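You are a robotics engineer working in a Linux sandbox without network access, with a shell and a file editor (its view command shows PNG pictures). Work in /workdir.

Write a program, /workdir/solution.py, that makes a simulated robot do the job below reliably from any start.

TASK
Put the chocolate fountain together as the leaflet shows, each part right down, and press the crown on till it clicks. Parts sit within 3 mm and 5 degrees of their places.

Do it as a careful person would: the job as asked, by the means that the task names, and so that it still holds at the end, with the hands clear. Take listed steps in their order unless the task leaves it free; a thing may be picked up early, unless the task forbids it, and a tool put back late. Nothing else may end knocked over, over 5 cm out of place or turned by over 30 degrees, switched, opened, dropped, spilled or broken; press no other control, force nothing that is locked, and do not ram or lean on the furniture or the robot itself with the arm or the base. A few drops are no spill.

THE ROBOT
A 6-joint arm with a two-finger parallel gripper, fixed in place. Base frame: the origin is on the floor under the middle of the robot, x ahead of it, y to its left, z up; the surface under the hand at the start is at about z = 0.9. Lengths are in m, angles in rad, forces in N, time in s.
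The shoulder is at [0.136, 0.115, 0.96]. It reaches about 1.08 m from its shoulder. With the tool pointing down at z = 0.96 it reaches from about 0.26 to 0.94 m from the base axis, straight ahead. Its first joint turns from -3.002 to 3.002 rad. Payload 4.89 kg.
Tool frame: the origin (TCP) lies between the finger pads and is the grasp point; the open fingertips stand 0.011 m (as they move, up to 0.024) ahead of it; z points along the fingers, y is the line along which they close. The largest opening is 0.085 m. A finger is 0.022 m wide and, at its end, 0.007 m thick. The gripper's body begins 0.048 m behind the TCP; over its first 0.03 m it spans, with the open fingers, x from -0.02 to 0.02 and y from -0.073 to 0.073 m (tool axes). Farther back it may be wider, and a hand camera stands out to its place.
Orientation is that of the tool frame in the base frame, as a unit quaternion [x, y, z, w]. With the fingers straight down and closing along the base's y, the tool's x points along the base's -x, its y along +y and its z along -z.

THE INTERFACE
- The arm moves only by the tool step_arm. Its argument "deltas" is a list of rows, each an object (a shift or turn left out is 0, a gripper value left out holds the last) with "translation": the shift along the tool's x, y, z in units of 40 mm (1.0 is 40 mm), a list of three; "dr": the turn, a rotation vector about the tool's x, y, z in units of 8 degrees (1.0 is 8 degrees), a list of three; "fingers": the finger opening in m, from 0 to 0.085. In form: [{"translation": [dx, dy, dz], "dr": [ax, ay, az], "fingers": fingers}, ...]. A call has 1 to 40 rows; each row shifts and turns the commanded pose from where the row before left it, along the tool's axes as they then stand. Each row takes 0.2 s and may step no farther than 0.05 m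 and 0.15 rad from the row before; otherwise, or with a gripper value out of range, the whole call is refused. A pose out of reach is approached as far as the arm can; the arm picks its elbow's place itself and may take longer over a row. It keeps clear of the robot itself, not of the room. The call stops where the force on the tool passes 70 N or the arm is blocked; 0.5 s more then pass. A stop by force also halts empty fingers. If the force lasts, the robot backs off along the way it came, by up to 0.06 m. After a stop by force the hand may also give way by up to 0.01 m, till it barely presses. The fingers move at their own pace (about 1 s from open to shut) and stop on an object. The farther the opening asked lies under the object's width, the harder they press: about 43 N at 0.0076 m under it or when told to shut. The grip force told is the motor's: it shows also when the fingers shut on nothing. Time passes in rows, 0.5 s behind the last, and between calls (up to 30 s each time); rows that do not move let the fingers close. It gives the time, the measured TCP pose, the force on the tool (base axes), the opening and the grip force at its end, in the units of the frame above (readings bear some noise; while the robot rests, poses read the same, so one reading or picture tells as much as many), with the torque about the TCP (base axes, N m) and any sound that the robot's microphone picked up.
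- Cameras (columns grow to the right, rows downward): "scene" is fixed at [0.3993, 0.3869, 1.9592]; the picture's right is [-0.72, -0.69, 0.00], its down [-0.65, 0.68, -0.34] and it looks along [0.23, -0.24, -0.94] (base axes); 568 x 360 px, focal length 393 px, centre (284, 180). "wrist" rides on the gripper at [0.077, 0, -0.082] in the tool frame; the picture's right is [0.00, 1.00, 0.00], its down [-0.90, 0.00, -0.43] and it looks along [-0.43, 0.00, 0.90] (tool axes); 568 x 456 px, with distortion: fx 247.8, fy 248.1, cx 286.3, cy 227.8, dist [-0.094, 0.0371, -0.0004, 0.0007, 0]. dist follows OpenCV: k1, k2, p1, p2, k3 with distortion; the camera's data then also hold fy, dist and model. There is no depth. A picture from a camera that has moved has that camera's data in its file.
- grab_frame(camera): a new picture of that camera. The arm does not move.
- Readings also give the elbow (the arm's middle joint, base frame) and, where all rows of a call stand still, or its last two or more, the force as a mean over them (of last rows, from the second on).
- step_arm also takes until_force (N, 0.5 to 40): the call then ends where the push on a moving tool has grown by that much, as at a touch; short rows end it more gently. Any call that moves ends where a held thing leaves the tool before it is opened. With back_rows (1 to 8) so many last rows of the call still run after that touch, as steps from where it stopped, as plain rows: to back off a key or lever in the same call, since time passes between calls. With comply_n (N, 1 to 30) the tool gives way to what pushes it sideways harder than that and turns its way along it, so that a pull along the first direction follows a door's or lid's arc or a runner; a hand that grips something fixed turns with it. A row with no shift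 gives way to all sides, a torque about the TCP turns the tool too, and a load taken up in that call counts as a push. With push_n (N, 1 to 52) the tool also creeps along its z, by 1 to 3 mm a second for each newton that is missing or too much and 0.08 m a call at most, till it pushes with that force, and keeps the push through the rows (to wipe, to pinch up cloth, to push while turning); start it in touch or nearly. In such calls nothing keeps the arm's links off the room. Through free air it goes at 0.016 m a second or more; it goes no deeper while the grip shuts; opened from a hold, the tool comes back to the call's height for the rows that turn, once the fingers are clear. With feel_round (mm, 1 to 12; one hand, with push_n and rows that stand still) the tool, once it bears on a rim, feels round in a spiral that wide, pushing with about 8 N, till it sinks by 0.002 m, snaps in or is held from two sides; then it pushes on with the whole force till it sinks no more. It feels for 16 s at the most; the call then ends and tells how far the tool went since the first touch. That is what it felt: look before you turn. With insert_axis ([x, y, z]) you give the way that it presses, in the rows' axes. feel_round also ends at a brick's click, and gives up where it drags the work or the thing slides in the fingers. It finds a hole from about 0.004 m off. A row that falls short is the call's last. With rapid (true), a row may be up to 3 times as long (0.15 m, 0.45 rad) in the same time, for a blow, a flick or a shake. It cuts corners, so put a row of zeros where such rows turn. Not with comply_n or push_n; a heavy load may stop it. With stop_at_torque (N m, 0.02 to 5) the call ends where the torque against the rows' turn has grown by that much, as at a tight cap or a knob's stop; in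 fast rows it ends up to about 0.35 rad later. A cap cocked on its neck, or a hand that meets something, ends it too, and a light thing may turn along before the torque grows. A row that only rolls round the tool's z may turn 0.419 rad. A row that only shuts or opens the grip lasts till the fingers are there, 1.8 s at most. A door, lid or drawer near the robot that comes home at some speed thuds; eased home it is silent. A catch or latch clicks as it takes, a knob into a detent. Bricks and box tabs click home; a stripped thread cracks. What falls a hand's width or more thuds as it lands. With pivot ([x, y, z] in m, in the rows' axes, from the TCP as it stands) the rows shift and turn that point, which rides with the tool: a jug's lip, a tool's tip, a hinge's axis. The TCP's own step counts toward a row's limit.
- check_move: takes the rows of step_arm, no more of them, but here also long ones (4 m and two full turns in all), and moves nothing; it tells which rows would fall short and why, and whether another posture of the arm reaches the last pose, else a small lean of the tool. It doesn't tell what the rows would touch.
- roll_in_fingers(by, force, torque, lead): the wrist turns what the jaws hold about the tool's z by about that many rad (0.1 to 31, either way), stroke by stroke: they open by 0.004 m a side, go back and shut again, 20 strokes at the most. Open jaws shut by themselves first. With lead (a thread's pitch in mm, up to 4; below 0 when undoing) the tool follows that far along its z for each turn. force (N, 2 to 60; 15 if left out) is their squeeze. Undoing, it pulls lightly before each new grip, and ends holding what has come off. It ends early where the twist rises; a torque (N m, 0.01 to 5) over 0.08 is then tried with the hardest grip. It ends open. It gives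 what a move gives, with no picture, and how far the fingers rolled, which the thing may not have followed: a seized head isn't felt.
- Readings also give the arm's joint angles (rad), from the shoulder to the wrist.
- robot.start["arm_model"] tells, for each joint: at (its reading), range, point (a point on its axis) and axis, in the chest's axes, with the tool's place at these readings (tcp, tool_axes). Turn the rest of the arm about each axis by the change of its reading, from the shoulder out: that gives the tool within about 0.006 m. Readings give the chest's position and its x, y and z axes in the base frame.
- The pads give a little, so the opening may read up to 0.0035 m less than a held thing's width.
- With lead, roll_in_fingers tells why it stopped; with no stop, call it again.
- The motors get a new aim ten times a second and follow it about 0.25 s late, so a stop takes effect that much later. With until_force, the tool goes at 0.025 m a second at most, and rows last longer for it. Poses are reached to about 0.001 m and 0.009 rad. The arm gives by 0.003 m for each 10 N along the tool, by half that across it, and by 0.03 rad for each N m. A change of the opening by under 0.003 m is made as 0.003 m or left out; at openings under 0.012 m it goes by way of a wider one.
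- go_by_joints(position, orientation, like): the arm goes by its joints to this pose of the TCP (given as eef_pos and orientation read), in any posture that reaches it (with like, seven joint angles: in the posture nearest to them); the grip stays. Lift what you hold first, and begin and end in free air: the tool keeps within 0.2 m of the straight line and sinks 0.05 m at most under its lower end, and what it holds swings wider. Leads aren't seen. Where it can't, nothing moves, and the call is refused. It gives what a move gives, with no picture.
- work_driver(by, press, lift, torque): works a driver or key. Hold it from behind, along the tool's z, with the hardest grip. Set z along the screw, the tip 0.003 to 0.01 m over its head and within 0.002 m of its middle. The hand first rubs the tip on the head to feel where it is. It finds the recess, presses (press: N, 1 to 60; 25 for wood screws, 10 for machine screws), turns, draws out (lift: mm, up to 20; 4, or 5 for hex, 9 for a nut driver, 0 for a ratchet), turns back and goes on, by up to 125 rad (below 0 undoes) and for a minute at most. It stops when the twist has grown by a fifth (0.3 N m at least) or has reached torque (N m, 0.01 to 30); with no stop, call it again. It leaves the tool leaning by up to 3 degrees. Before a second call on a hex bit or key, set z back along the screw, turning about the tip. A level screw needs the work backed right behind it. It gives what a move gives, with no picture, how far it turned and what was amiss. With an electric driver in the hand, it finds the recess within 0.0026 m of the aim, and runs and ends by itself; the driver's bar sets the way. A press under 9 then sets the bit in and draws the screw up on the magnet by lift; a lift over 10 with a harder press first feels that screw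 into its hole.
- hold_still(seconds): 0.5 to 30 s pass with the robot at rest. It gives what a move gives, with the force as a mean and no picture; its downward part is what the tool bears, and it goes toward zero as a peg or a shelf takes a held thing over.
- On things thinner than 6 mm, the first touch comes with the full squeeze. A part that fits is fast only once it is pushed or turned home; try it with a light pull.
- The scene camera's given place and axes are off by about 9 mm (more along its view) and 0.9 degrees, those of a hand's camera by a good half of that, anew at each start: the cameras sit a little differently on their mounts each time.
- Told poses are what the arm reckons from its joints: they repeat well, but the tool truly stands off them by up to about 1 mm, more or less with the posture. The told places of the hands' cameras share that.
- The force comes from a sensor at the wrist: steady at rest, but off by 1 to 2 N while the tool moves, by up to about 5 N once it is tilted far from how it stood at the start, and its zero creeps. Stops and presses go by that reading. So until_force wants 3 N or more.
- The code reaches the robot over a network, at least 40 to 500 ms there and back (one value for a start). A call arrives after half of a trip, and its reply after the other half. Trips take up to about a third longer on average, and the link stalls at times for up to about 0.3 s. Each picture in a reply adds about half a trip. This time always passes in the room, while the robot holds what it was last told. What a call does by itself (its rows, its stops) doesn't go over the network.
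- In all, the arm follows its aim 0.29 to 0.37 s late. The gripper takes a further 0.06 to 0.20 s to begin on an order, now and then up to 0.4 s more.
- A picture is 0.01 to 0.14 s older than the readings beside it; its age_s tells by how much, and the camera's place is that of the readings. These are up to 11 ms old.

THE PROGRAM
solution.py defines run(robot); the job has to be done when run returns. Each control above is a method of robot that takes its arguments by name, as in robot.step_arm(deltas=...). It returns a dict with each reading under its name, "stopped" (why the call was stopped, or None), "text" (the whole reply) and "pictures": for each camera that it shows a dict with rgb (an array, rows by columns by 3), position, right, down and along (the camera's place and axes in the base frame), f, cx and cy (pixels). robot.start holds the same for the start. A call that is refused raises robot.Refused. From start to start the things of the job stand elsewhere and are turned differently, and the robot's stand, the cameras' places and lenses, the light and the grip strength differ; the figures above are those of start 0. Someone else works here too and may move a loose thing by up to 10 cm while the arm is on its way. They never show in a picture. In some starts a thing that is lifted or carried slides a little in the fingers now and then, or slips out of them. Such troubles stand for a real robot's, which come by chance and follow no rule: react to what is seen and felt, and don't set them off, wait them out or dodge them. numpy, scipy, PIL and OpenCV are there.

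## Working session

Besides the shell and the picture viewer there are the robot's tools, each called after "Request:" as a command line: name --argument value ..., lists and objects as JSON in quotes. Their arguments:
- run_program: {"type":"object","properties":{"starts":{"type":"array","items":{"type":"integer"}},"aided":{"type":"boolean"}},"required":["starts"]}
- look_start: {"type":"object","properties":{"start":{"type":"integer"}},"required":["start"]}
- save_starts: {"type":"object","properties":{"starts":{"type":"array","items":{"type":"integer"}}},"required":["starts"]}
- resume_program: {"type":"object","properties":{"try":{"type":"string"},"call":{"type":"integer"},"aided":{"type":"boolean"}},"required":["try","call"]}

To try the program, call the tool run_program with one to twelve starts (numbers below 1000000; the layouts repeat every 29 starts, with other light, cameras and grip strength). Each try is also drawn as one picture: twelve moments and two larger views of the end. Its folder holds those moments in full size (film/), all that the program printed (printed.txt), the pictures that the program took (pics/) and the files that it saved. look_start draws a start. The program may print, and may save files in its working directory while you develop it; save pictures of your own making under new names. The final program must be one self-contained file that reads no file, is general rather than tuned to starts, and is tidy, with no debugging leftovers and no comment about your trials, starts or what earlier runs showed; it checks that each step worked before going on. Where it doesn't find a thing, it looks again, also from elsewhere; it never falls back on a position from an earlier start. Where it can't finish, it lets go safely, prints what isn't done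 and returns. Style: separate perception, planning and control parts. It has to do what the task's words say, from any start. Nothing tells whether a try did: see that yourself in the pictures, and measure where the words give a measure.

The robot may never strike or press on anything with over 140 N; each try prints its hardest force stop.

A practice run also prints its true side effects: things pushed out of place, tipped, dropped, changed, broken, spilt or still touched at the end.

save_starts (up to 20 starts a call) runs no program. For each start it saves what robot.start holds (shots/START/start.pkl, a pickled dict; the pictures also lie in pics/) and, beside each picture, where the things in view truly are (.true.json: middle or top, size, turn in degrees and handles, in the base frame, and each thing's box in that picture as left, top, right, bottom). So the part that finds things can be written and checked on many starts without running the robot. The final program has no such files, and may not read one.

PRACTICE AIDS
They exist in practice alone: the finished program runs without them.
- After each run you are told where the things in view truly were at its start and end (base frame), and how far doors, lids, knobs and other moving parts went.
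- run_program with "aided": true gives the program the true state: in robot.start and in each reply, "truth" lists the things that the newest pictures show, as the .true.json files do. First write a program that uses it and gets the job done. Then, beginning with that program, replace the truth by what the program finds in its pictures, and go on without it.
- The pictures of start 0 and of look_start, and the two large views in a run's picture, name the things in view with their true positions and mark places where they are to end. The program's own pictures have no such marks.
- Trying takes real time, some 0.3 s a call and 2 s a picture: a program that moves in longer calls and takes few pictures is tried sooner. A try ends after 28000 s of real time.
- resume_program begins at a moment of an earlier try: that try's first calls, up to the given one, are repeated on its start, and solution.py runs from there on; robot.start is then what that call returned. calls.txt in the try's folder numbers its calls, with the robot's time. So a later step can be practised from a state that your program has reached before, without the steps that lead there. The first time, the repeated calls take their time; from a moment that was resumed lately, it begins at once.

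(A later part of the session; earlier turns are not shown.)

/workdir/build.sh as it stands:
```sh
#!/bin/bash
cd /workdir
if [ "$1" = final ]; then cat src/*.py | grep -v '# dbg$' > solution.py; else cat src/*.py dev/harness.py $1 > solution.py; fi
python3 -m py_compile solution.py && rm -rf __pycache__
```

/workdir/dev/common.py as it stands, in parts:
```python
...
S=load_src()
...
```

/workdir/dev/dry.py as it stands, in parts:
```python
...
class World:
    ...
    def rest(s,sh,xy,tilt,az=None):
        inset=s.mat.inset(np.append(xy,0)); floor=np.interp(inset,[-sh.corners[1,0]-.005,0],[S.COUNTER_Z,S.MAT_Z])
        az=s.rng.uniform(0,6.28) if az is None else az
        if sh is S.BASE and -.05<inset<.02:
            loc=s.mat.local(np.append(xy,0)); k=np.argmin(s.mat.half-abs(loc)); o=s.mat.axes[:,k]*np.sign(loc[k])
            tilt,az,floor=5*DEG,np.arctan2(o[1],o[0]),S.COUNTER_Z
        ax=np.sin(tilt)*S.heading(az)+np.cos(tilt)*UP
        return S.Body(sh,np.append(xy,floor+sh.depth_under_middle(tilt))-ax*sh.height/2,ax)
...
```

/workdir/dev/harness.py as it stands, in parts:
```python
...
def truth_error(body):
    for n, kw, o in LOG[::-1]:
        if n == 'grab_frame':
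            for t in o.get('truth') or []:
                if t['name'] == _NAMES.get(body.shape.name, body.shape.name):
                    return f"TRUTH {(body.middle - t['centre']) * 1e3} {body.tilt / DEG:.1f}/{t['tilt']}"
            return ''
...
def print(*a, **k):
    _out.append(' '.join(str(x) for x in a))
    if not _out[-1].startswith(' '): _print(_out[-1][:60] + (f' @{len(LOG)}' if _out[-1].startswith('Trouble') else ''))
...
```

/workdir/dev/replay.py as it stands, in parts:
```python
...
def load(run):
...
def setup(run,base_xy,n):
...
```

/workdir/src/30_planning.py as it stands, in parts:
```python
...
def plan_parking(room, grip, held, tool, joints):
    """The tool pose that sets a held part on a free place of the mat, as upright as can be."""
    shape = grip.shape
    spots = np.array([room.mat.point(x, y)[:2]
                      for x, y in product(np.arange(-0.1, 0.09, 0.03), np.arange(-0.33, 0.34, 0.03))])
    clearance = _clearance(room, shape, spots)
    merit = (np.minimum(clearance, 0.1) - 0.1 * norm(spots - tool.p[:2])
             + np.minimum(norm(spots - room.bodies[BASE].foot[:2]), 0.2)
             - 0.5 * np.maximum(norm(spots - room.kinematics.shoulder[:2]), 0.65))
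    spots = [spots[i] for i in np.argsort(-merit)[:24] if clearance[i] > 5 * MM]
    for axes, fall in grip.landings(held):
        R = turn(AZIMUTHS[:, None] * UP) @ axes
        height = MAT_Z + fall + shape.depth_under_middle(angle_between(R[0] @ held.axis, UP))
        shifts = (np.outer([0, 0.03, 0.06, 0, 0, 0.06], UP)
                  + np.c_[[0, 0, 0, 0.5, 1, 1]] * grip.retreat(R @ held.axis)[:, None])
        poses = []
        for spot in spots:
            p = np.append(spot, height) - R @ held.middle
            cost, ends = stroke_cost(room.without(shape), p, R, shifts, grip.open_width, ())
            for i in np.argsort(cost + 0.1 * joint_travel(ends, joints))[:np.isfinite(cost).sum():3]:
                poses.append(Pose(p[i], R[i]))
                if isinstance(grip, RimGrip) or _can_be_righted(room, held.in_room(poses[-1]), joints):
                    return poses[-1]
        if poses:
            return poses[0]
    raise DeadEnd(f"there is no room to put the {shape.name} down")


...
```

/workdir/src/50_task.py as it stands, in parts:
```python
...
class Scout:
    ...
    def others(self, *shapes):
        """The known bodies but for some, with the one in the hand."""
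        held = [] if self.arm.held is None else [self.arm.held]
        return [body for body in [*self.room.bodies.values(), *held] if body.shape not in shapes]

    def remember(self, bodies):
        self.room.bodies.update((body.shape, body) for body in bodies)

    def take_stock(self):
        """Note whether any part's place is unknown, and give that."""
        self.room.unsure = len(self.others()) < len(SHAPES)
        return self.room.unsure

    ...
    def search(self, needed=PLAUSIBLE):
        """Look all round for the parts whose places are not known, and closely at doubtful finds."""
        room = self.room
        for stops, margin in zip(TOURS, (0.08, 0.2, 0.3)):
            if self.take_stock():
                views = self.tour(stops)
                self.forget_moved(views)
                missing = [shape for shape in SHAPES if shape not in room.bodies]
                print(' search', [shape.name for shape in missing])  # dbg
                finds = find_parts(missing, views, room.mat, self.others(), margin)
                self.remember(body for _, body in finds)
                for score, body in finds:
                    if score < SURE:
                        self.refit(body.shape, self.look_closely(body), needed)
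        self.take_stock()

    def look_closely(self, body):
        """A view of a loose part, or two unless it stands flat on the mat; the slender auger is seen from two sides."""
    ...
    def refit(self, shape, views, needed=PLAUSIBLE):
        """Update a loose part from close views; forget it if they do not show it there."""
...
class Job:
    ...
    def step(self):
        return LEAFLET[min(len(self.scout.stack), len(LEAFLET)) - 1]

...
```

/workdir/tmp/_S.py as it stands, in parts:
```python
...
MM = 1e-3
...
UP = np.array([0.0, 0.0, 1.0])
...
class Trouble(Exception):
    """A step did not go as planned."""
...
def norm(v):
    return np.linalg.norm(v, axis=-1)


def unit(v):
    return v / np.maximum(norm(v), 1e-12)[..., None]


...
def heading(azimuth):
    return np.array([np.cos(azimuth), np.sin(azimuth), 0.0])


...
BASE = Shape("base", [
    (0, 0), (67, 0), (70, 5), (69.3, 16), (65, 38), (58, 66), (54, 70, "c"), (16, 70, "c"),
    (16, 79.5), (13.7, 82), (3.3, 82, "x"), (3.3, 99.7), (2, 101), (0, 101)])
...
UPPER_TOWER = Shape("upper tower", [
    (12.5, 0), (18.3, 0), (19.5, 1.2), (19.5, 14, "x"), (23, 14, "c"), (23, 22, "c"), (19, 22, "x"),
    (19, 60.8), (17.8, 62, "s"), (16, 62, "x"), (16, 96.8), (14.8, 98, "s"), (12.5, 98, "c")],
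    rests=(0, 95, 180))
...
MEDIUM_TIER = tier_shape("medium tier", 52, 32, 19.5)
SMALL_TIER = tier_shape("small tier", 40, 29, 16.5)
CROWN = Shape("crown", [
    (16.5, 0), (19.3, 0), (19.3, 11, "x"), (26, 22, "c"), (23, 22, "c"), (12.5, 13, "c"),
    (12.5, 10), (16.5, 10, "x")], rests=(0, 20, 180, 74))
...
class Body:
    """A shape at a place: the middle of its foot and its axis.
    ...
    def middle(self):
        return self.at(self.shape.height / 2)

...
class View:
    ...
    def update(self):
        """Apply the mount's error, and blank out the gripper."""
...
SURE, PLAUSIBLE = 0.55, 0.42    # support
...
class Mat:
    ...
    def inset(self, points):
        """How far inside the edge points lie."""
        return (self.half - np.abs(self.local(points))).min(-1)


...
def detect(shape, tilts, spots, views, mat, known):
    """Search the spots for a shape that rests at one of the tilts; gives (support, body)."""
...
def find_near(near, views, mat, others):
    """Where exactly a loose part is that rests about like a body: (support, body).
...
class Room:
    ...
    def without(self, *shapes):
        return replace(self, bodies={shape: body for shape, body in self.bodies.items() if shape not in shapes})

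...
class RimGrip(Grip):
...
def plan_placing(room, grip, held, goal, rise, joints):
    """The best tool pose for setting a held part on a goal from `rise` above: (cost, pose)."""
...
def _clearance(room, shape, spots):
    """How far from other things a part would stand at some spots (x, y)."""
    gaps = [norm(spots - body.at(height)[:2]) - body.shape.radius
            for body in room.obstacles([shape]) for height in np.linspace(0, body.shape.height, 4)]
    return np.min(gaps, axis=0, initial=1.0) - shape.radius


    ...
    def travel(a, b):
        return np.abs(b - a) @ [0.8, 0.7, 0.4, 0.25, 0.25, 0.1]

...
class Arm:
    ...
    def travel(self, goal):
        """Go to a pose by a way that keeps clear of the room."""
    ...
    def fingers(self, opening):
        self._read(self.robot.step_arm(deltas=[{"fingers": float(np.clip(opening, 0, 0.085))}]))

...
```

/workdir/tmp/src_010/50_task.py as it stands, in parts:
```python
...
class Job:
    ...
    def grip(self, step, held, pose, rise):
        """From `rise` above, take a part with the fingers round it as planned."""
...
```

```bash
cd /workdir && cut -c1-170 runs/051_start291/dbg.txt | grep -v "seen\|lower \|press (" | head -90
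```

```text
  stack 0.76 [ 0.1  -0.63] TRUTH [-0.4  -1.13  0.5 ] 0.0/0
  seating 0.23 [ 0.28 -0.92 -1.18] 2.7 TRUTH [-50.74 -93.69 224.8 ] 2.7/71 #0 @7
 search ['crown']
     detect crown True 0.26
     detect crown False 0.44
  flipped 0.17 0.06
  refit crown 0.17 [-0.18 -2.84  0.64] 73.6 TRUTH [ 7.08 -8.89  0.06] 73.6/71
 search ['crown']
     detect crown True 0.29
     detect crown False 0.45
  flipped 0.28 0.17
  refit crown 0.28 [-0.75  0.68  0.12] 74.2 TRUTH [ 138.06 -102.98   -9.1 ] 74.2/71
 search ['crown']
     detect crown True 0.29
     detect crown False 0.54
  flipped 0.59 0.16
  refit crown 0.59 [ 1.35  1.54 -0.21] 73.9 TRUTH [-1.25  0.13 -0.04] 73.9/71
 crown
  flipped 0.61 0.26
  refit crown 0.61 [ 0.28 -0.19  0.  ] 73.9 TRUTH [-0.96 -0.06 -0.04] 73.9/71
  grip lean 115 z [ 0.11 -0.65 -0.75] False
  flipped 0.66 0.09
  refit crown 0.66 [0.59 0.1  0.01] 73.9 TRUTH [-0.38  0.04 -0.03] 73.9/71
  at grip [-0.27 -0.29  0.81] [ 1.8 -0.7 -2.7]
  closed 38.0 [ 1.66 -0.48 -2.7 ]
  held [0.44 0.23 0.44] 1.7 0.69 0.75  open 38.0 TRUTH [0.47 0.28 0.23] 74.1/72 #1 @80
  park [0.61 0.37 0.95] tilt 90 z [-0.   -0.42 -0.91]
  held [-0.38 -0.03  0.81] 1.0 0.71 0.74  open 38.0 TRUTH [ 0.05 -0.2   0.62] 90.2/88 #2 @82
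gone: crown
 search ['crown']
     detect crown True 0.4
     detect crown False 0.54
  flipped 0.54 0.2
  refit crown 0.54 [-0.07  0.05 -0.18] 74.0 TRUTH [-1.34 -1.27 -0.04] 74.0/71
  flipped 0.55 0.21
  refit crown 0.55 [ 0.33  0.37 -0.  ] 74.0 TRUTH [-1.   -0.89 -0.04] 74.0/71
  grip lean -55 z [ 0.13  0.32 -0.94] True
  flipped 0.61 0.17
  refit crown 0.61 [0.78 0.02 0.  ] 73.9 TRUTH [-0.22 -0.87 -0.04] 73.9/71
  at grip [ 0.68 -0.22  0.  ] [-1.1  1.6  1.3]
  closed 51.6 [-0.94  1.47  1.29]
  held [ 0.68 -0.15  1.43] 1.6 0.6 0.87  open 51.6 TRUTH [ 0.57 -0.1   0.77] 73.8/72 #3 @121
  place cost 0.29 z [ 0.71 -0.41 -0.57]
  held [0.25 0.63 0.96] 1.3 0.6 0.75  open 51.6 TRUTH [0.95 0.43 0.22] 1.5/2 #4 @123
  stack 0.53 [ 0.65 -0.15] TRUTH [ 0.25 -1.28  0.5 ] 0.0/0
  held [-0.03 -0.05  0.63] 1.5 0.78 0.8  open 51.6 TRUTH [0.38 0.12 0.27] 0.4/1 #5 @126
  stack 0.61 [ 0.53 -0.09] TRUTH [ 0.13 -1.22  0.5 ] 0.0/0
  height 1.5 tilt 0.3
  centre [0.4  0.19] [ 3.8  2.6 -3.3]
  centred [0.4  0.19] [ 3.8  2.6 -3.3]
  stack 0.76 [-0.45 -0.13] TRUTH [-0.32 -1.34  0.5 ] 0.0/0
  seating 0.84 [ 0.29 -0.87  0.55] 0.1 TRUTH [ 0.04 -0.08 -0.45] 0.1/0 #6 @136
 crown
  touch [0.12 0.32 0.25] [-0.3  0.7  0.3] [-0. -0. -1.]
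  press [-0.08  0.32  0.05] [0.38 0.16 6.94] 0.0408
  press [-0.08  0.42 -0.05] [ 0.78  0.26 10.64] 0.0408
 [call 143 heard: snap]
  press [-0.48 -0.48 -1.05] [-0.72 -0.74 13.54] 0.0412
  stack 0.75 [-0.15 -0.06] TRUTH [-0.46 -1.41  0.5 ] 0.0/0
  seating 0.81 [ 0.66 -0.27 -0.44] 0.1 TRUTH [-0.1  -0.7  -0.47] 0.1/0 #7 @149
The fountain is put together and its crown has clicked.
cpu 77 rss 266
```

View /workdir/runs/051_start291/film.png

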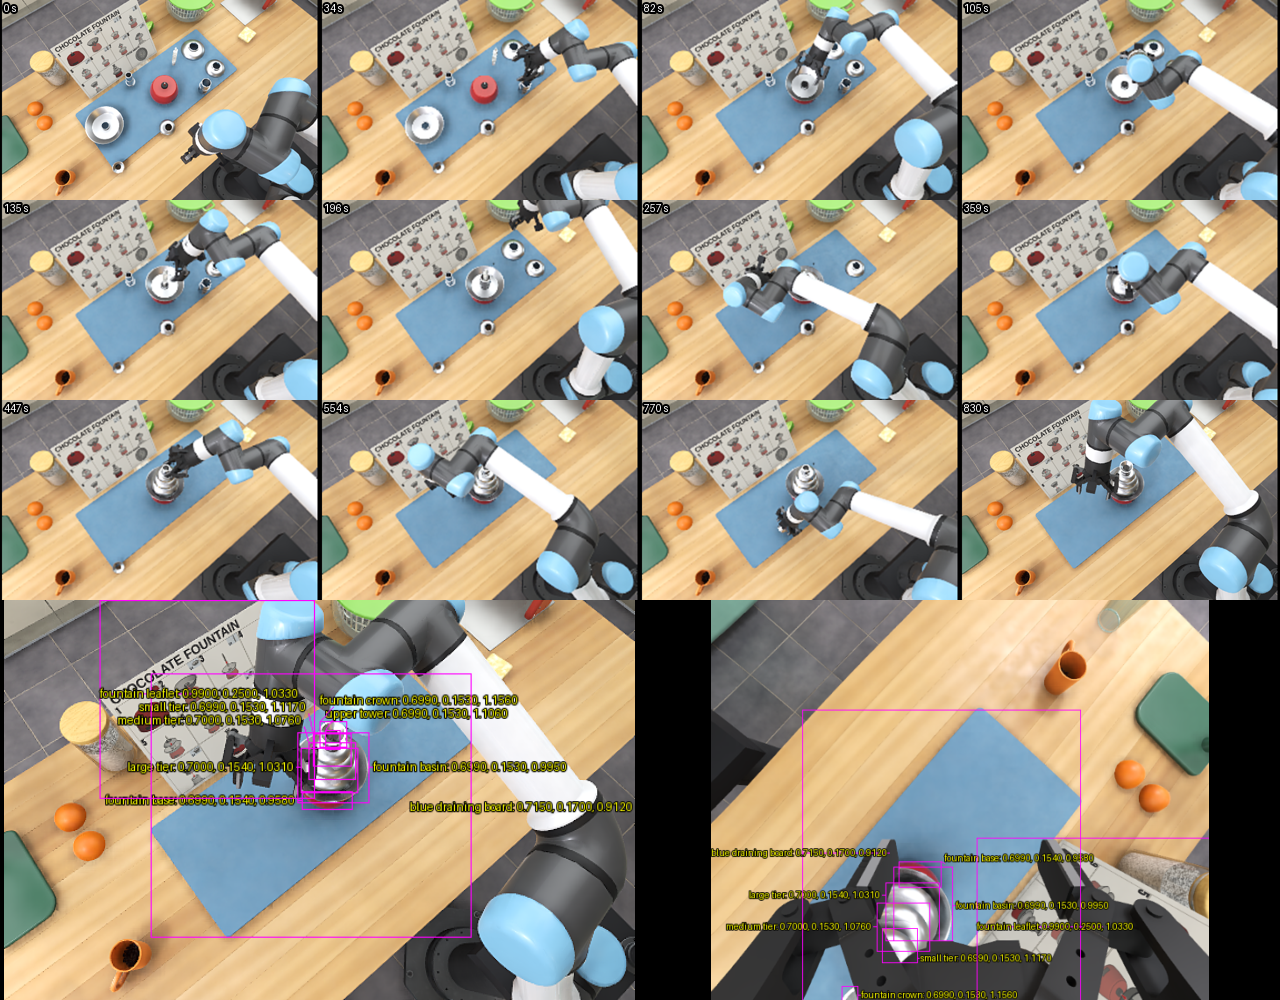

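```bash
cd /workdir/dev && cat > u291d.py <<'E'
from replay import *
import time
ids0,_,mat,stack=setup('048_start291',[0.699,0.154],7)
ids,view,mount=load('051_start291'); mount.error=np.array([-0.0037335, -0.001698, -0.0121465, -0.0034655, 0.001029, 0.002267])
print(ids[:30]); 
for i in ids[:26]: print(i,view(i).eye,end='; ')
c=np.array([0.75,0.246,0.93])
k=[j for j,i in enumerate(ids) if S.norm(view(i).eye-[.47,-.08,1.35])<.02][0]
for tour,close,at in ((ids[k:k+5],ids[k+5:k+7],c+[.007,-.006,0]),(ids[k+7:k+12],ids[k+12:k+14],c+[.138,-.103,0])):
    spots=at[:2]+np.array(list(S.product(np.arange(-24,25,3),repeat=2)))*1e-3
    for name,g in (('close',close),('both',tour+close)):
        vs=[view(i) for i in g]; t=time.time()
        s,b=S.detect(S.CROWN,S.CROWN.rests,spots,vs,mat,stack); print('\n',name,round(s,2),(b.middle-c)*1e3,round(b.tilt/S.DEG),round(time.time()-t,1),end=' ')
        s,b=S.find_near(b,[view(i) for i in close],mat,stack); print('refit',round(s,2),(b.middle-c)*1e3)
E
python3 u291d.py
```

```text
[304, 306, 308, 310, 312, 315, 317, 319, 322, 325, 328, 330, 333, 335, 339, 341, 344, 346, 349, 351, 353, 355, 357, 359, 363, 366, 369, 372, 374, 376]
304 [0.64 0.03 1.3 ]; 306 [0.59 0.23 1.3 ]; 308 [ 0.48 -0.08  1.35]; 310 [0.48 0.17 1.35]; 312 [0.48 0.42 1.35]; 315 [0.6  0.2  1.22]; 317 [0.6  0.14 1.22]; 319 [0.68 0.3  1.2 ]; 322 [0.76 0.24 1.2 ]; 325 [ 0.67 -0.12  1.33]; 328 [ 0.42 -0.07  1.33]; 330 [0.39 0.17 1.33]; 333 [0.43 0.4  1.33]; 335 [0.61 0.33 1.28]; 339 [0.79 0.12 1.19]; 341 [0.78 0.06 1.16]; 344 [ 0.65 -0.28  1.24]; 346 [ 0.7  -0.06  1.25]; 349 [0.7  0.17 1.25]; 351 [0.64 0.39 1.24]; 353 [0.64 0.49 1.21]; 355 [0.4  0.62 1.24]; 357 [0.52 0.39 1.26]; 359 [0.51 0.17 1.26]; 363 [ 0.51 -0.06  1.26]; 366 [ 0.51 -0.28  1.26]; 
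 close 0.68 [-1.11 -0.19 -1.56] 73 1.0 refit 0.58 [-0.98 -0.09 -0.04]

 both 0.66 [-1.3  -0.17 -1.  ] 72 3.5 refit 0.58 [-0.85 -0.14 -0.04]

 close 0.37 [141.27 -99.87 -13.66] 75 1.1 refit 0.32 [141.59 -97.95 -13.88]

 both 0.38 [ 138.09 -102.35   -9.92] 75 2.9 refit 0.29 [ 138.07 -102.2    -9.19]
```

```bash
cd /workdir && python3 - <<'E'
p='src/50_task.py'
s=open(p).read()
s=s.replace('''                        self.refit(body.shape, self.look_closely(body), needed)
        self.take_stock()
''','''                        self.confirm(body, views, needed)
        self.take_stock()

    def confirm(self, body, views, needed):
        """Look closely at a doubtful find; the part may be there, but rest in another way."""
        shape, close = body.shape, self.look_closely(body)
        if not self.refit(shape, close, needed):
            spots = body.middle[:2] + np.array(list(product(np.arange(-24, 25, 3) * MM, repeat=2)))
            score, found = detect(shape, shape.rests, spots, views + close, self.room.mat, self.others())
            print('  confirm', round(score, 2), found and truth_error(found))  # dbg
            if score > SURE:
                self.remember([found])
''')
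open(p,'w').write(s)
E
cat > dev/x_beside.py <<'E'
# practice only: let go of some late parts beside the stack, so that the recovery can be tried
_RNG = None
_DROPS = {}
_take_aim = Job.take_aim
def _dropping(self, step):
    global _RNG
    arm, room = self.arm, self.room
    if _RNG is None:
        _RNG = np.random.default_rng(int(room.bodies[BASE].foot[1] * 1e5))
        _DROPS.update({CROWN: 1, [UPPER_TOWER, MEDIUM_TIER, SMALL_TIER][_RNG.integers(3)]: 1})
    if _DROPS.get(step.shape):
        _DROPS[step.shape] -= 1
        base = room.bodies[BASE]
        for _ in range(60):
            at = base.foot + (0.092 + step.shape.radius + _RNG.uniform(0, 0.015)) * heading(_RNG.uniform(0, 6.28)) + 0.11 * UP
            if room.mat.inset(at) < 0.05 or _clearance(room.without(*self.scout.stack), step.shape, at[None, :2])[0] < 0.02: continue
            tilt = unit(UP + _RNG.normal(size=3) * 0.25)
            cost, pose = plan_placing(room, self.grip, arm.held, Body(step.shape, at, tilt), 0.02, arm.joints)
            if np.isfinite(cost):
                try: arm.travel(pose)
                except NoWay: continue
                arm.fingers(self.grip.open_width)
                arm.held = None; room.unsure = True
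                raise Trouble('TEST DROP ' + step.shape.name)
    return _take_aim(self, step)
Job.take_aim = _dropping
E
./build.sh dev/x_beside.py
```

```text
(no output)
```

Request:
run_program --starts '[1,3,4,7,10,13,14,16]' --aided true

```text
start 1: the program ran to its end; ended at 789 s after 368 calls; force stops 0; side effects: none; picture: runs/052_start1/film.png
truly, at the start (base frame, m): fountain base middle [0.699, 0.154, 0.958], turned -78.0 degrees; fountain basin middle [0.734, 0.476, 0.925], turned -178.0 degrees; auger middle [0.785, 0.02, 0.984], turned -90.0 degrees; lower tower middle [0.585, 0.0, 0.953], turned 148.0 degrees; upper tower middle [0.836, 0.256, 0.957], turned -156.0 degrees; large tier middle [0.785, -0.115, 0.925], turned -90.0 degrees; medium tier middle [0.632, -0.13, 0.924], turned -132.0 degrees; small tier middle [0.546, 0.257, 0.921], turned -79.0 degrees; fountain crown middle [0.549, 0.537, 0.917], turned -79.0 degrees
truly, at the end (base frame, m): fountain base middle [0.699, 0.154, 0.958], turned -78.0 degrees; fountain basin middle [0.7, 0.154, 0.995], turned 167.0 degrees; lower tower middle [0.7, 0.154, 1.026], turned 103.0 degrees; upper tower middle [0.7, 0.153, 1.106], turned -133.0 degrees; large tier middle [0.699, 0.153, 1.031], turned -75.0 degrees; medium tier middle [0.7, 0.153, 1.076], turned -162.0 degrees; small tier middle [0.7, 0.152, 1.117], turned -113.0 degrees; fountain crown middle [0.7, 0.153, 1.156], turned -42.0 degrees
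truly, parts that move: salad spinner lid turns from 0 (shut) to 100 (open) degrees: -0 at the start, -0 to -0 on the way, -0 at the end; spinner basket turns from 0 (shut) to 360 (open) degrees: 0 at the start, 0 to 0 on the way, 0 at the end; salad spinner crank turns from 0 (shut) to 360 (open) degrees: 0 at the start, 0 to 0 on the way, 0 at the end
[call 137 heard: thud]
Trouble: TEST DROP upper tower. @137
[call 250 heard: thud]
Trouble: TEST DROP crown. @250
Trouble: the crown has been moved. @272
gone: crown
The fountain is put together and its crown has clicked.

start 3: the program ran to its end; ended at 811 s after 389 calls; force stops 0; side effects: none; picture: runs/052_start3/film.png
truly, at the start (base frame, m): fountain base middle [0.724, 0.236, 0.958], turned 82.0 degrees; fountain basin middle [0.78, 0.583, 0.925], turned 5.0 degrees; auger middle [0.785, 0.12, 0.984], turned -90.0 degrees; lower tower middle [0.711, 0.097, 0.953], turned 7.0 degrees; upper tower middle [0.581, 0.526, 0.957], turned 95.0 degrees; large tier middle [0.769, -0.069, 0.925], turned -89.0 degrees; medium tier middle [0.592, -0.022, 0.924], turned 75.0 degrees; small tier middle [0.615, 0.41, 0.922], turned -90.0 degrees; fountain crown middle [0.596, 0.608, 0.919], turned -119.0 degrees
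truly, at the end (base frame, m): fountain base middle [0.724, 0.236, 0.958], turned 82.0 degrees; fountain basin middle [0.724, 0.236, 0.995], turned -10.0 degrees; upper tower middle [0.724, 0.236, 1.106], turned 65.0 degrees; large tier middle [0.724, 0.236, 1.031], turned -56.0 degrees; medium tier middle [0.724, 0.236, 1.076], turned 31.0 degrees; small tier middle [0.724, 0.236, 1.117], turned -83.0 degrees; fountain crown middle [0.724, 0.236, 1.156], turned -99.0 degrees
truly, parts that move: salad spinner lid turns from 0 (shut) to 100 (open) degrees: -0 at the start, -0 to -0 on the way, -0 at the end; salad spinner crank turns from 0 (shut) to 360 (open) degrees: 0 at the start, 0 to 0 on the way, 0 at the end; spinner basket turns from 0 (shut) to 360 (open) degrees: 0 at the start, 0 to 0 on the way, 0 at the end
Trouble: stopped in row 5: the held thing left the tool; the @164
[call 220 heard: thud]
Trouble: TEST DROP small tier. @220
[call 284 heard: thud]
Trouble: TEST DROP crown. @284
gone: crown
The fountain is put together and its crown has clicked.

start 4: the program ran to its end; ended at 1889 s after 747 calls; force stops 0; side effects: fountain crown on the floor; picture: runs/052_start4/film.png
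truly, at the start (base frame, m): fountain base middle [0.713, 0.249, 0.958], turned -90.0 degrees; fountain basin middle [0.731, 0.628, 0.925], turned -64.0 degrees; auger middle [0.829, 0.1, 0.984], turned -90.0 degrees; lower tower middle [0.648, 0.129, 0.953], turned 31.0 degrees; upper tower middle [0.629, 0.469, 0.957], turned 170.0 degrees; large tier middle [0.838, -0.064, 0.925], turned 90.0 degrees; medium tier middle [0.68, -0.067, 0.924], turned 136.0 degrees; small tier middle [0.657, 0.389, 0.922], turned -90.0 degrees; fountain crown middle [0.847, 0.381, 0.919], turned 178.0 degrees
truly, at the end (base frame, m): fountain base middle [0.713, 0.249, 0.958], turned -90.0 degrees; fountain basin middle [0.712, 0.249, 0.995], turned -79.0 degrees; upper tower middle [0.712, 0.25, 1.106], turned 139.0 degrees; large tier middle [0.712, 0.249, 1.031], turned 120.0 degrees; medium tier middle [0.712, 0.25, 1.076], turned 107.0 degrees; small tier middle [0.712, 0.25, 1.117], turned -7.0 degrees
truly, parts that move: salad spinner lid turns from 0 (shut) to 100 (open) degrees: -0 at the start, -0 to -0 on the way, -0 at the end; spinner basket turns from 0 (shut) to 360 (open) degrees: 0 at the start, 0 to 0 on the way, 0 at the end; salad spinner crank turns from 0 (shut) to 360 (open) degrees: 0 at the start, 0 to 0 on the way, 0 at the end
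[call 193 heard: thud]
Trouble: TEST DROP small tier. @193
[call 256 heard: thud]
Trouble: TEST DROP crown. @256
[call 289 heard: thud]
Trouble: stopped in row 10: the held thing left the tool; th @289
[call 290 heard: thud]
Trouble: the crown is not to be found. @427
Trouble: the crown is not to be found. @583
Trouble: the crown is not to be found. @743
Giving up: the crown is not to be found.
Not done: set on the crown, press the crown on.

start 7: the program ran to its end; ended at 672 s after 347 calls; force stops 0; side effects: none; picture: runs/052_start7/film.png
truly, at the start (base frame, m): fountain base middle [0.677, 0.33, 0.958], turned -110.0 degrees; fountain basin middle [0.802, 0.629, 0.925], turned -91.0 degrees; auger middle [0.821, 0.209, 0.984], turned -91.0 degrees; lower tower middle [0.752, 0.489, 0.953], turned -168.0 degrees; upper tower middle [0.647, 0.601, 0.957], turned -91.0 degrees; large tier middle [0.819, 0.074, 0.925], turned -91.0 degrees; medium tier middle [0.651, 0.135, 0.924], turned -86.0 degrees; small tier middle [0.655, 0.501, 0.922], turned -91.0 degrees; fountain crown middle [0.611, 0.698, 0.919], turned -156.0 degrees
truly, at the end (base frame, m): fountain base middle [0.677, 0.33, 0.958], turned -110.0 degrees; fountain basin middle [0.676, 0.33, 0.995], turned -106.0 degrees; upper tower middle [0.677, 0.33, 1.106], turned -106.0 degrees; large tier middle [0.677, 0.329, 1.031], turned -76.0 degrees; medium tier middle [0.677, 0.33, 1.076], turned 44.0 degrees; small tier middle [0.677, 0.33, 1.117], turned -106.0 degrees; fountain crown middle [0.677, 0.33, 1.156], turned 178.0 degrees
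truly, parts that move: salad spinner lid turns from 0 (shut) to 100 (open) degrees: -0 at the start, -0 to -0 on the way, -0 at the end; spinner basket turns from 0 (shut) to 360 (open) degrees: 0 at the start, 0 to 0 on the way, 0 at the end; salad spinner crank turns from 0 (shut) to 360 (open) degrees: 0 at the start, 0 to 0 on the way, 0 at the end
again: auger
Trouble: TEST DROP medium tier. @179
[call 280 heard: thud]
Trouble: TEST DROP crown. @280
The fountain is put together and its crown has clicked.

start 10: the program ran to its end; ended at 777 s after 375 calls; force stops 0; side effects: none; picture: runs/052_start10/film.png
truly, at the start (base frame, m): fountain base middle [0.73, 0.16, 0.958], turned 167.0 degrees; fountain basin middle [0.86, 0.44, 0.925], turned -90.0 degrees; auger middle [0.885, 0.02, 0.984], turned -90.0 degrees; lower tower middle [0.889, 0.267, 0.953], turned 109.0 degrees; upper tower middle [0.727, 0.393, 0.957], turned 16.0 degrees; large tier middle [0.83, -0.101, 0.925], turned -33.0 degrees; medium tier middle [0.648, -0.101, 0.923], turned -2.0 degrees; small tier middle [0.715, 0.31, 0.922], turned -90.0 degrees; fountain crown middle [0.728, 0.515, 0.919], turned 175.0 degrees
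truly, at the end (base frame, m): fountain base middle [0.73, 0.16, 0.958], turned 167.0 degrees; fountain basin middle [0.73, 0.16, 0.995], turned -90.0 degrees; upper tower middle [0.731, 0.159, 1.106], turned 1.0 degrees; large tier middle [0.731, 0.159, 1.031], turned -18.0 degrees; medium tier middle [0.731, 0.159, 1.076], turned -6.0 degrees; small tier middle [0.731, 0.159, 1.117], turned -105.0 degrees; fountain crown middle [0.731, 0.159, 1.156], turned -105.0 degrees
truly, parts that move: salad spinner lid turns from 0 (shut) to 100 (open) degrees: -0 at the start, -0 to -0 on the way, -0 at the end; spinner basket turns from 0 (shut) to 360 (open) degrees: 0 at the start, 0 to 0 on the way, 0 at the end; salad spinner crank turns from 0 (shut) to 360 (open) degrees: 0 at the start, 0 to 0 on the way, 0 at the end
[call 167 heard: thud]
Trouble: TEST DROP medium tier. @167
[call 249 heard: thud]
Trouble: TEST DROP crown. @249
Trouble: stopped in row 34: the held thing left the tool; th @281
gone: crown
The fountain is put together and its crown has clicked.

start 13: the program ran to its end; ended at 1035 s after 485 calls; force stops 0; side effects: none; picture: runs/052_start13/film.png
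truly, at the start (base frame, m): fountain base middle [0.698, 0.114, 0.958], turned 168.0 degrees; fountain basin middle [0.865, 0.484, 0.925], turned -90.0 degrees; auger middle [0.86, 0.01, 0.984], turned -90.0 degrees; lower tower middle [0.869, 0.086, 0.953], turned 35.0 degrees; upper tower middle [0.73, 0.28, 0.957], turned 156.0 degrees; large tier middle [0.864, -0.135, 0.925], turned 11.0 degrees; medium tier middle [0.691, -0.209, 0.924], turned 158.0 degrees; small tier middle [0.904, 0.274, 0.922], turned 106.0 degrees; fountain crown middle [0.687, 0.562, 0.916], turned 133.0 degrees
truly, at the end (base frame, m): fountain base middle [0.698, 0.114, 0.958], turned 168.0 degrees; fountain basin middle [0.698, 0.114, 0.995], turned -121.0 degrees; upper tower middle [0.699, 0.113, 1.106], turned 140.0 degrees; large tier middle [0.699, 0.113, 1.031], turned 27.0 degrees; medium tier middle [0.699, 0.113, 1.076], turned -171.0 degrees; small tier middle [0.699, 0.113, 1.117], turned 88.0 degrees; fountain crown middle [0.699, 0.113, 1.156], turned -165.0 degrees
truly, parts that move: salad spinner lid turns from 0 (shut) to 100 (open) degrees: -0 at the start, -0 to -0 on the way, -0 at the end; spinner basket turns from 0 (shut) to 360 (open) degrees: 0 at the start, 0 to 0 on the way, 0 at the end; salad spinner crank turns from 0 (shut) to 360 (open) degrees: 0 at the start, 0 to 0 on the way, 0 at the end
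[call 191 heard: thud]
Trouble: TEST DROP small tier. @191
[call 248 heard: thud]
Trouble: TEST DROP crown. @248
Trouble: stopped in row 13: the held thing left the tool; th @282
gone: crown
Trouble: stopped in row 5: the held thing left the tool; the @351
[call 381 heard: thud]
Trouble: stopped in row 10: the held thing left the tool; th @381
gone: crown
The fountain is put together and its crown has clicked.

start 14: the program ran to its end; ended at 742 s after 322 calls; force stops 0; side effects: none; picture: runs/052_start14/film.png
truly, at the start (base frame, m): fountain base middle [0.719, 0.058, 0.958], turned -108.0 degrees; fountain basin middle [0.86, 0.39, 0.925], turned -90.0 degrees; auger middle [0.885, -0.03, 0.984], turned -90.0 degrees; lower tower middle [0.893, 0.108, 0.953], turned -171.0 degrees; upper tower middle [0.663, 0.376, 0.957], turned -80.0 degrees; large tier middle [0.874, -0.195, 0.925], turned 78.0 degrees; medium tier middle [0.676, -0.146, 0.924], turned 157.0 degrees; small tier middle [0.675, 0.293, 0.922], turned -176.0 degrees; fountain crown middle [0.705, 0.45, 0.919], turned 90.0 degrees
truly, at the end (base frame, m): fountain base middle [0.719, 0.058, 0.958], turned -108.0 degrees; fountain basin middle [0.719, 0.058, 0.995], turned -105.0 degrees; upper tower middle [0.72, 0.058, 1.106], turned -96.0 degrees; large tier middle [0.721, 0.058, 1.031], turned 93.0 degrees; medium tier middle [0.72, 0.058, 1.076], turned 34.0 degrees; small tier middle [0.72, 0.059, 1.117], turned 168.0 degrees; fountain crown middle [0.72, 0.058, 1.156], turned -149.0 degrees
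truly, parts that move: salad spinner lid turns from 0 (shut) to 100 (open) degrees: -0 at the start, -0 to -0 on the way, -0 at the end; spinner basket turns from 0 (shut) to 360 (open) degrees: 0 at the start, 0 to 0 on the way, 0 at the end; salad spinner crank turns from 0 (shut) to 360 (open) degrees: 0 at the start, 0 to 0 on the way, 0 at the end
[call 168 heard: thud]
Trouble: TEST DROP medium tier. @168
[call 255 heard: thud]
Trouble: TEST DROP crown. @255
The fountain is put together and its crown has clicked.

start 16: the program ran to its end; ended at 977 s after 474 calls; force stops 0; side effects: none; picture: runs/052_start16/film.png
truly, at the start (base frame, m): fountain base middle [0.764, 0.118, 0.958], turned -91.0 degrees; fountain basin middle [0.85, 0.453, 0.925], turned 91.0 degrees; auger middle [0.878, -0.033, 0.984], turned -91.0 degrees; lower tower middle [0.755, 0.007, 0.953], turned -180.0 degrees; upper tower middle [0.681, 0.475, 0.957], turned 114.0 degrees; large tier middle [0.858, -0.21, 0.925], turned 180.0 degrees; medium tier middle [0.682, -0.126, 0.924], turned -176.0 degrees; small tier middle [0.791, 0.258, 0.922], turned -153.0 degrees; fountain crown middle [0.908, 0.25, 0.919], turned -135.0 degrees; blue draining board middle [0.809, 0.118, 0.912], turned -91.0 degrees
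truly, at the end (base frame, m): fountain base middle [0.764, 0.118, 0.958], turned -91.0 degrees; fountain basin middle [0.764, 0.118, 0.995], turned 75.0 degrees; auger middle [0.706, -0.032, 0.984], turned -90.0 degrees; lower tower middle [0.704, -0.21, 0.953], turned 75.0 degrees; upper tower middle [0.855, -0.183, 0.957], turned 51.0 degrees; large tier middle [0.89, 0.296, 0.925], turned 45.0 degrees; medium tier middle [0.711, 0.36, 0.924], turned 155.0 degrees; small tier middle [0.706, -0.121, 0.922], turned -139.0 degrees; fountain crown middle [0.968, 0.071, 0.919], turned 154.0 degrees; blue draining board middle [0.809, 0.118, 0.912], turned -91.0 degrees
truly, parts that move: salad spinner lid turns from 0 (shut) to 100 (open) degrees: -0 at the start, -0 to -0 on the way, -0 at the end; spinner basket turns from 0 (shut) to 360 (open) degrees: 0 at the start, 0 to 0 on the way, 0 at the end; salad spinner crank turns from 0 (shut) to 360 (open) degrees: 0 at the start, 0 to 0 on the way, 0 at the end
[call 142 heard: thud]
Trouble: TEST DROP upper tower. @142
Trouble: TEST DROP crown. @305
aside: small tier
aside: medium tier
aside: upper tower
aside: large tier
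aside: lower tower
aside: auger
aside: basin
Trouble: there is no room to put the basin down. @459
Trouble: there is no room to put the basin down. @462
Trouble: there is no room to put the basin down. @465
Giving up: there is no room to put the basin down.
Giving up: there is no room to put the basin down.
Not done: set on the basin, set on the auger, set on the low
```

```bash
cd /workdir && grep -n "TEST DROP crown" -A22 runs/052_start4/dbg.txt | grep -v "seen" | cut -c1-160; python3 - <<'E'
import pickle,numpy as np
np.set_printoptions(precision=3,suppress=True)
st,L=pickle.load(open('runs/052_start4/log.pkl','rb'))
for i in range(283,291):
    n,kw,o=L[i]; print(i+1,n,len(kw.get('deltas',[])),o.get('eef_pos'),o.get('opening'))
E
cat dev/slips2.py | head -40
```

```text
220:Trouble: TEST DROP crown.
221-  stack 0.81 [-0.05 -0.06] TRUTH [-0.03  0.91  0.33] 0.0/0
222-  seating 0.19 [-0.58 -0.3   0.02] 4.7 TRUTH [113.66 -41.65 236.85] 4.7/180 #31 @264
223- search ['crown']
224-     detect crown True 0.34
225-     detect crown False 0.69
226- crown
228-  flipped 0.74 0.33
229-  refit crown 0.74 [ 0.45 -0.01  0.71] 179.1 TRUTH [-0.03  0.97  0.75] 179.1/180
230-  grip lean 125 z [ 0.8  -0.2  -0.57] False
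231-  flipped 0.79 0.38
232-  refit crown 0.79 [-0.29 -0.44  0.22] 179.4 TRUTH [-0.32  0.53  0.97] 179.4/180
233-  at grip [ 0.3  -0.14 -0.42] [0.9 1.7 0.1]
234-  closed 38.3 [0.86 1.56 0.31]
235-  held [-0.61 -0.42  0.6 ] 0.1 0.81 0.82  open 38.3 TRUTH [-0.63  0.3   1.07] 179.7/180 #32 @287
236-  park [0.64 0.05 0.94] tilt 90 z [ 0.5  -0.29 -0.82]
237- [call 289 stopped: stopped in row 10: the held thing left the tool; the commanded pose is]
238-[call 289 heard: thud]
239-Trouble: stopped in row 10: the held thing left the tool; the commanded pose is now the measured one.
240-[call 290 heard: thud]
241-  stack 0.79 [ 0.09 -0.16] 
242-  seating 0.17 [-0.28 -0.19 -0.09] 2.0  #33 @296
284 step_arm 2 [0.5902, 0.2944, 0.944] 0.0545
285 step_arm 1 [0.5901, 0.2944, 0.9442] 0.0383
286 step_arm 5 [0.5898, 0.2942, 0.9793] 0.0383
287 grab_frame 0 None None
288 step_arm 40 [0.3287, 0.008, 1.265] 0.0383
289 step_arm 15 [0.557, -0.0046, 1.1387] 0.0
290 hold_still 0 [0.5569, -0.0045, 1.139] 0.0
291 step_arm 7 [0.5567, -0.0042, 1.1985] 0.0
import glob,pickle,numpy as np,json,os
tries=0;ev=[]
for f in sorted(glob.glob('runs/*/log.pkl')):
    r=int(f[5:8])
    if r<12 or r in(43,) or 32<=r<=39 or not os.path.getsize(f): continue
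    try: st,L=pickle.load(open(f,'rb'))
    except Exception: continue
    tries+=1
    close=lambda k: L[k][0]=='step_arm' and L[k][1]['deltas'][0].get('fingers')==0
    for i,(n,kw,o) in enumerate(L):
        if 'left the tool' in (o.get('stopped') or ''):
            j=max([k for k in range(i) if close(k)] or [0])
            if any(L[k][0]=='step_arm' and L[k][1]['deltas'][0].get('fingers',0)>0 for k in range(j,i)): continue
            p=np.array(o['eef_pos']); p0=np.array(L[j][2]['eef_pos'])
            nx=[k for k in range(i,len(L)) if close(k)]
            d=np.linalg.norm((np.array(L[nx[0]][2]['eef_pos'])-p)[:2])*1e3 if nx else -1
            ev.append((f[5:8]+'_'+f[14:-8],round(L[j][2]['opening']*1e3),round((p[2]-p0[2])*1e3),round(np.linalg.norm((p-p0)[:2])*1e3),round(d),round(o['clock']-L[j][2]['clock'],1)))
print(tries,len(ev))
for e in sorted(ev,key=lambda e:e[2]): print('%s w%d rise%d far%d moved%d t%s'%e,end=' | ')
```

View /workdir/runs/052_start16/film.png

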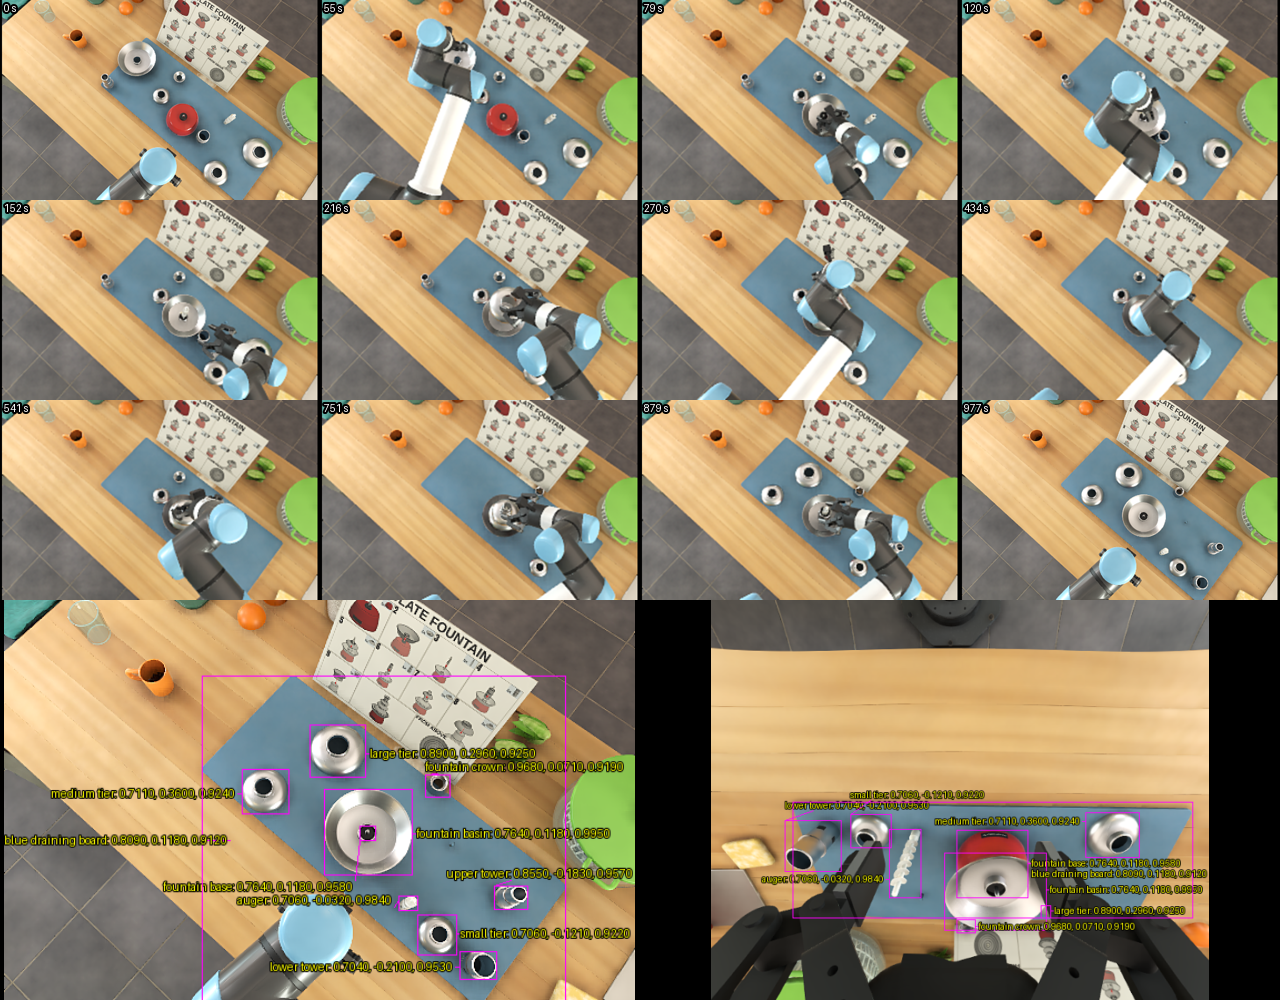

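```bash
cd /workdir && python3 - <<'E'
p='src/30_planning.py'
s=open(p).read()
old="    spots = [spots[i] for i in np.argsort(-merit)[:24] if clearance[i] > 5 * MM]\n"
assert old in s
s=s.replace(old,"    spots = [spots[i] for i in np.argsort(-merit) if clearance[i] > 5 * MM][:24]\n")
open(p,'w').write(s)
E
cd dev && cat > dry16.py <<'E'
import dry
from dry import *
np.set_printoptions(precision=0)
_sc=World.scatter
def run(xy,layout):
    w=dry.W=World(5,0,0,layout); w.full=[]
    _ta=S.Job.take_aim; n=[1]
    def drop(self,step):
        if step.shape is S.CROWN and n[0]:
            n[0]=0; w.held=None; w.opening=0; w.truth[S.CROWN]=w.rest(S.CROWN,np.array(xy),0); raise S.Trouble('TEST')
        return _ta(self,step)
    S.Job.take_aim=drop
    t=time.time()
    try: S.run(w)
    finally: S.Job.take_aim=_ta
    print(w.pressed,w.calls,round(time.time()-t),w.hits,w.log)
run([.968,.071],16)
E
python3 dry16.py 2>&1 | tail -5 | cut -c1-1500
```

```text
False 172 6 [] ['Trouble: TEST.', 'Trouble: there is no way to grip the crown.', 'Trouble: there is no way to grip the crown.', 'Trouble: there is no way to grip the crown.', 'Giving up: there is no way to grip the crown.', 'Not done: set on the crown, press the crown on.']
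```

```bash
cd /workdir/dev && sed -i 's/^run(\[.968,.071\],16)/for x in (.962,.955,.945,.93): run([x,.071],16)/; s/w.hits,w.log)/w.hits,[l for l in w.log if not l.startswith("park")])/' dry16.py && python3 dry16.py 2>&1 | tail -5 | cut -c1-600; OMP_NUM_THREADS=1 timeout 500 python3 dry.py 1000 1030 2>&1 | cut -c1-200 | grep -v "^    "
```

```text
True 406 13 ['reach@206'] ['Trouble: TEST.', 'aside: small tier', 'aside: medium tier', 'aside: upper tower', 'aside: large tier', 'aside: lower tower', 'aside: auger', 'aside: basin', 'aside: crown', 'The fountain is put together and its crown has clicked.']
True 345 10 ['reach@206'] ['Trouble: TEST.', 'aside: small tier', 'aside: medium tier', 'aside: upper tower', 'aside: large tier', 'aside: lower tower', 'aside: crown', 'The fountain is put together and its crown has clicked.']
True 180 4 [] ['Trouble: TEST.', 'The fountain is put together and its crown has clicked.']
True 180 4 [] ['Trouble: TEST.', 'The fountain is put together and its crown has clicked.']
1000 OK  180 4s slips 0  [] []
1001 OK  283 13s slips 2 ['0.0'] [] []
1002 OK  189 5s slips 0  [] []
1003 OK  252 7s slips 1  [] []
1004 OK  268 11s slips 3  [] []
1005 OK  209 5s slips 1  [] []
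1006 OK  176 5s slips 0  [] []
1007 OK  196 6s slips 1  [] []
1008 OK  197 6s slips 1  [] []
1009 OK  206 6s slips 0  [] []
1010 OK  217 8s slips 2  [] []
1011 OK  279 9s slips 2 ['0.0'] [] []
1012 OK  216 6s slips 1  [] []
1013 OK  203 5s slips 0  [] []
1014 OK  165 5s slips 0  [] []
1015 OK  288 8s slips 4  [] []
1016 OK  221 6s slips 2  [] []
1017 OK  314 8s slips 4  [] []
1018 OK  194 4s slips 1  [] []
1019 OK  245 7s slips 2  [] []
1020 OK  223 7s slips 0  [] []
1021 OK  224 6s slips 1  [] []
1022 OK  191 6s slips 0  [] []
1023 OK  208 5s slips 0  [] []
1024 OK  213 11s slips 1  [] []
1025 OK  214 6s slips 1  [] []
1026 OK  279 18s slips 3  [] []
1027 OK  228 5s slips 2  [] []
1028 OK  191 5s slips 0  [] []
1029 OK  224 5s slips 1  [] []
```

```bash
cd /workdir && ./build.sh final; awk 'length>120' solution.py; grep -n -i "dbg\|truth\|debug\|open(\|pickle" solution.py; wc -l solution.py; rm -rf tmp/src_053; cp -r src tmp/src_053; cp solution.py tmp/solution_053.py
```

```text
2173 solution.py
```

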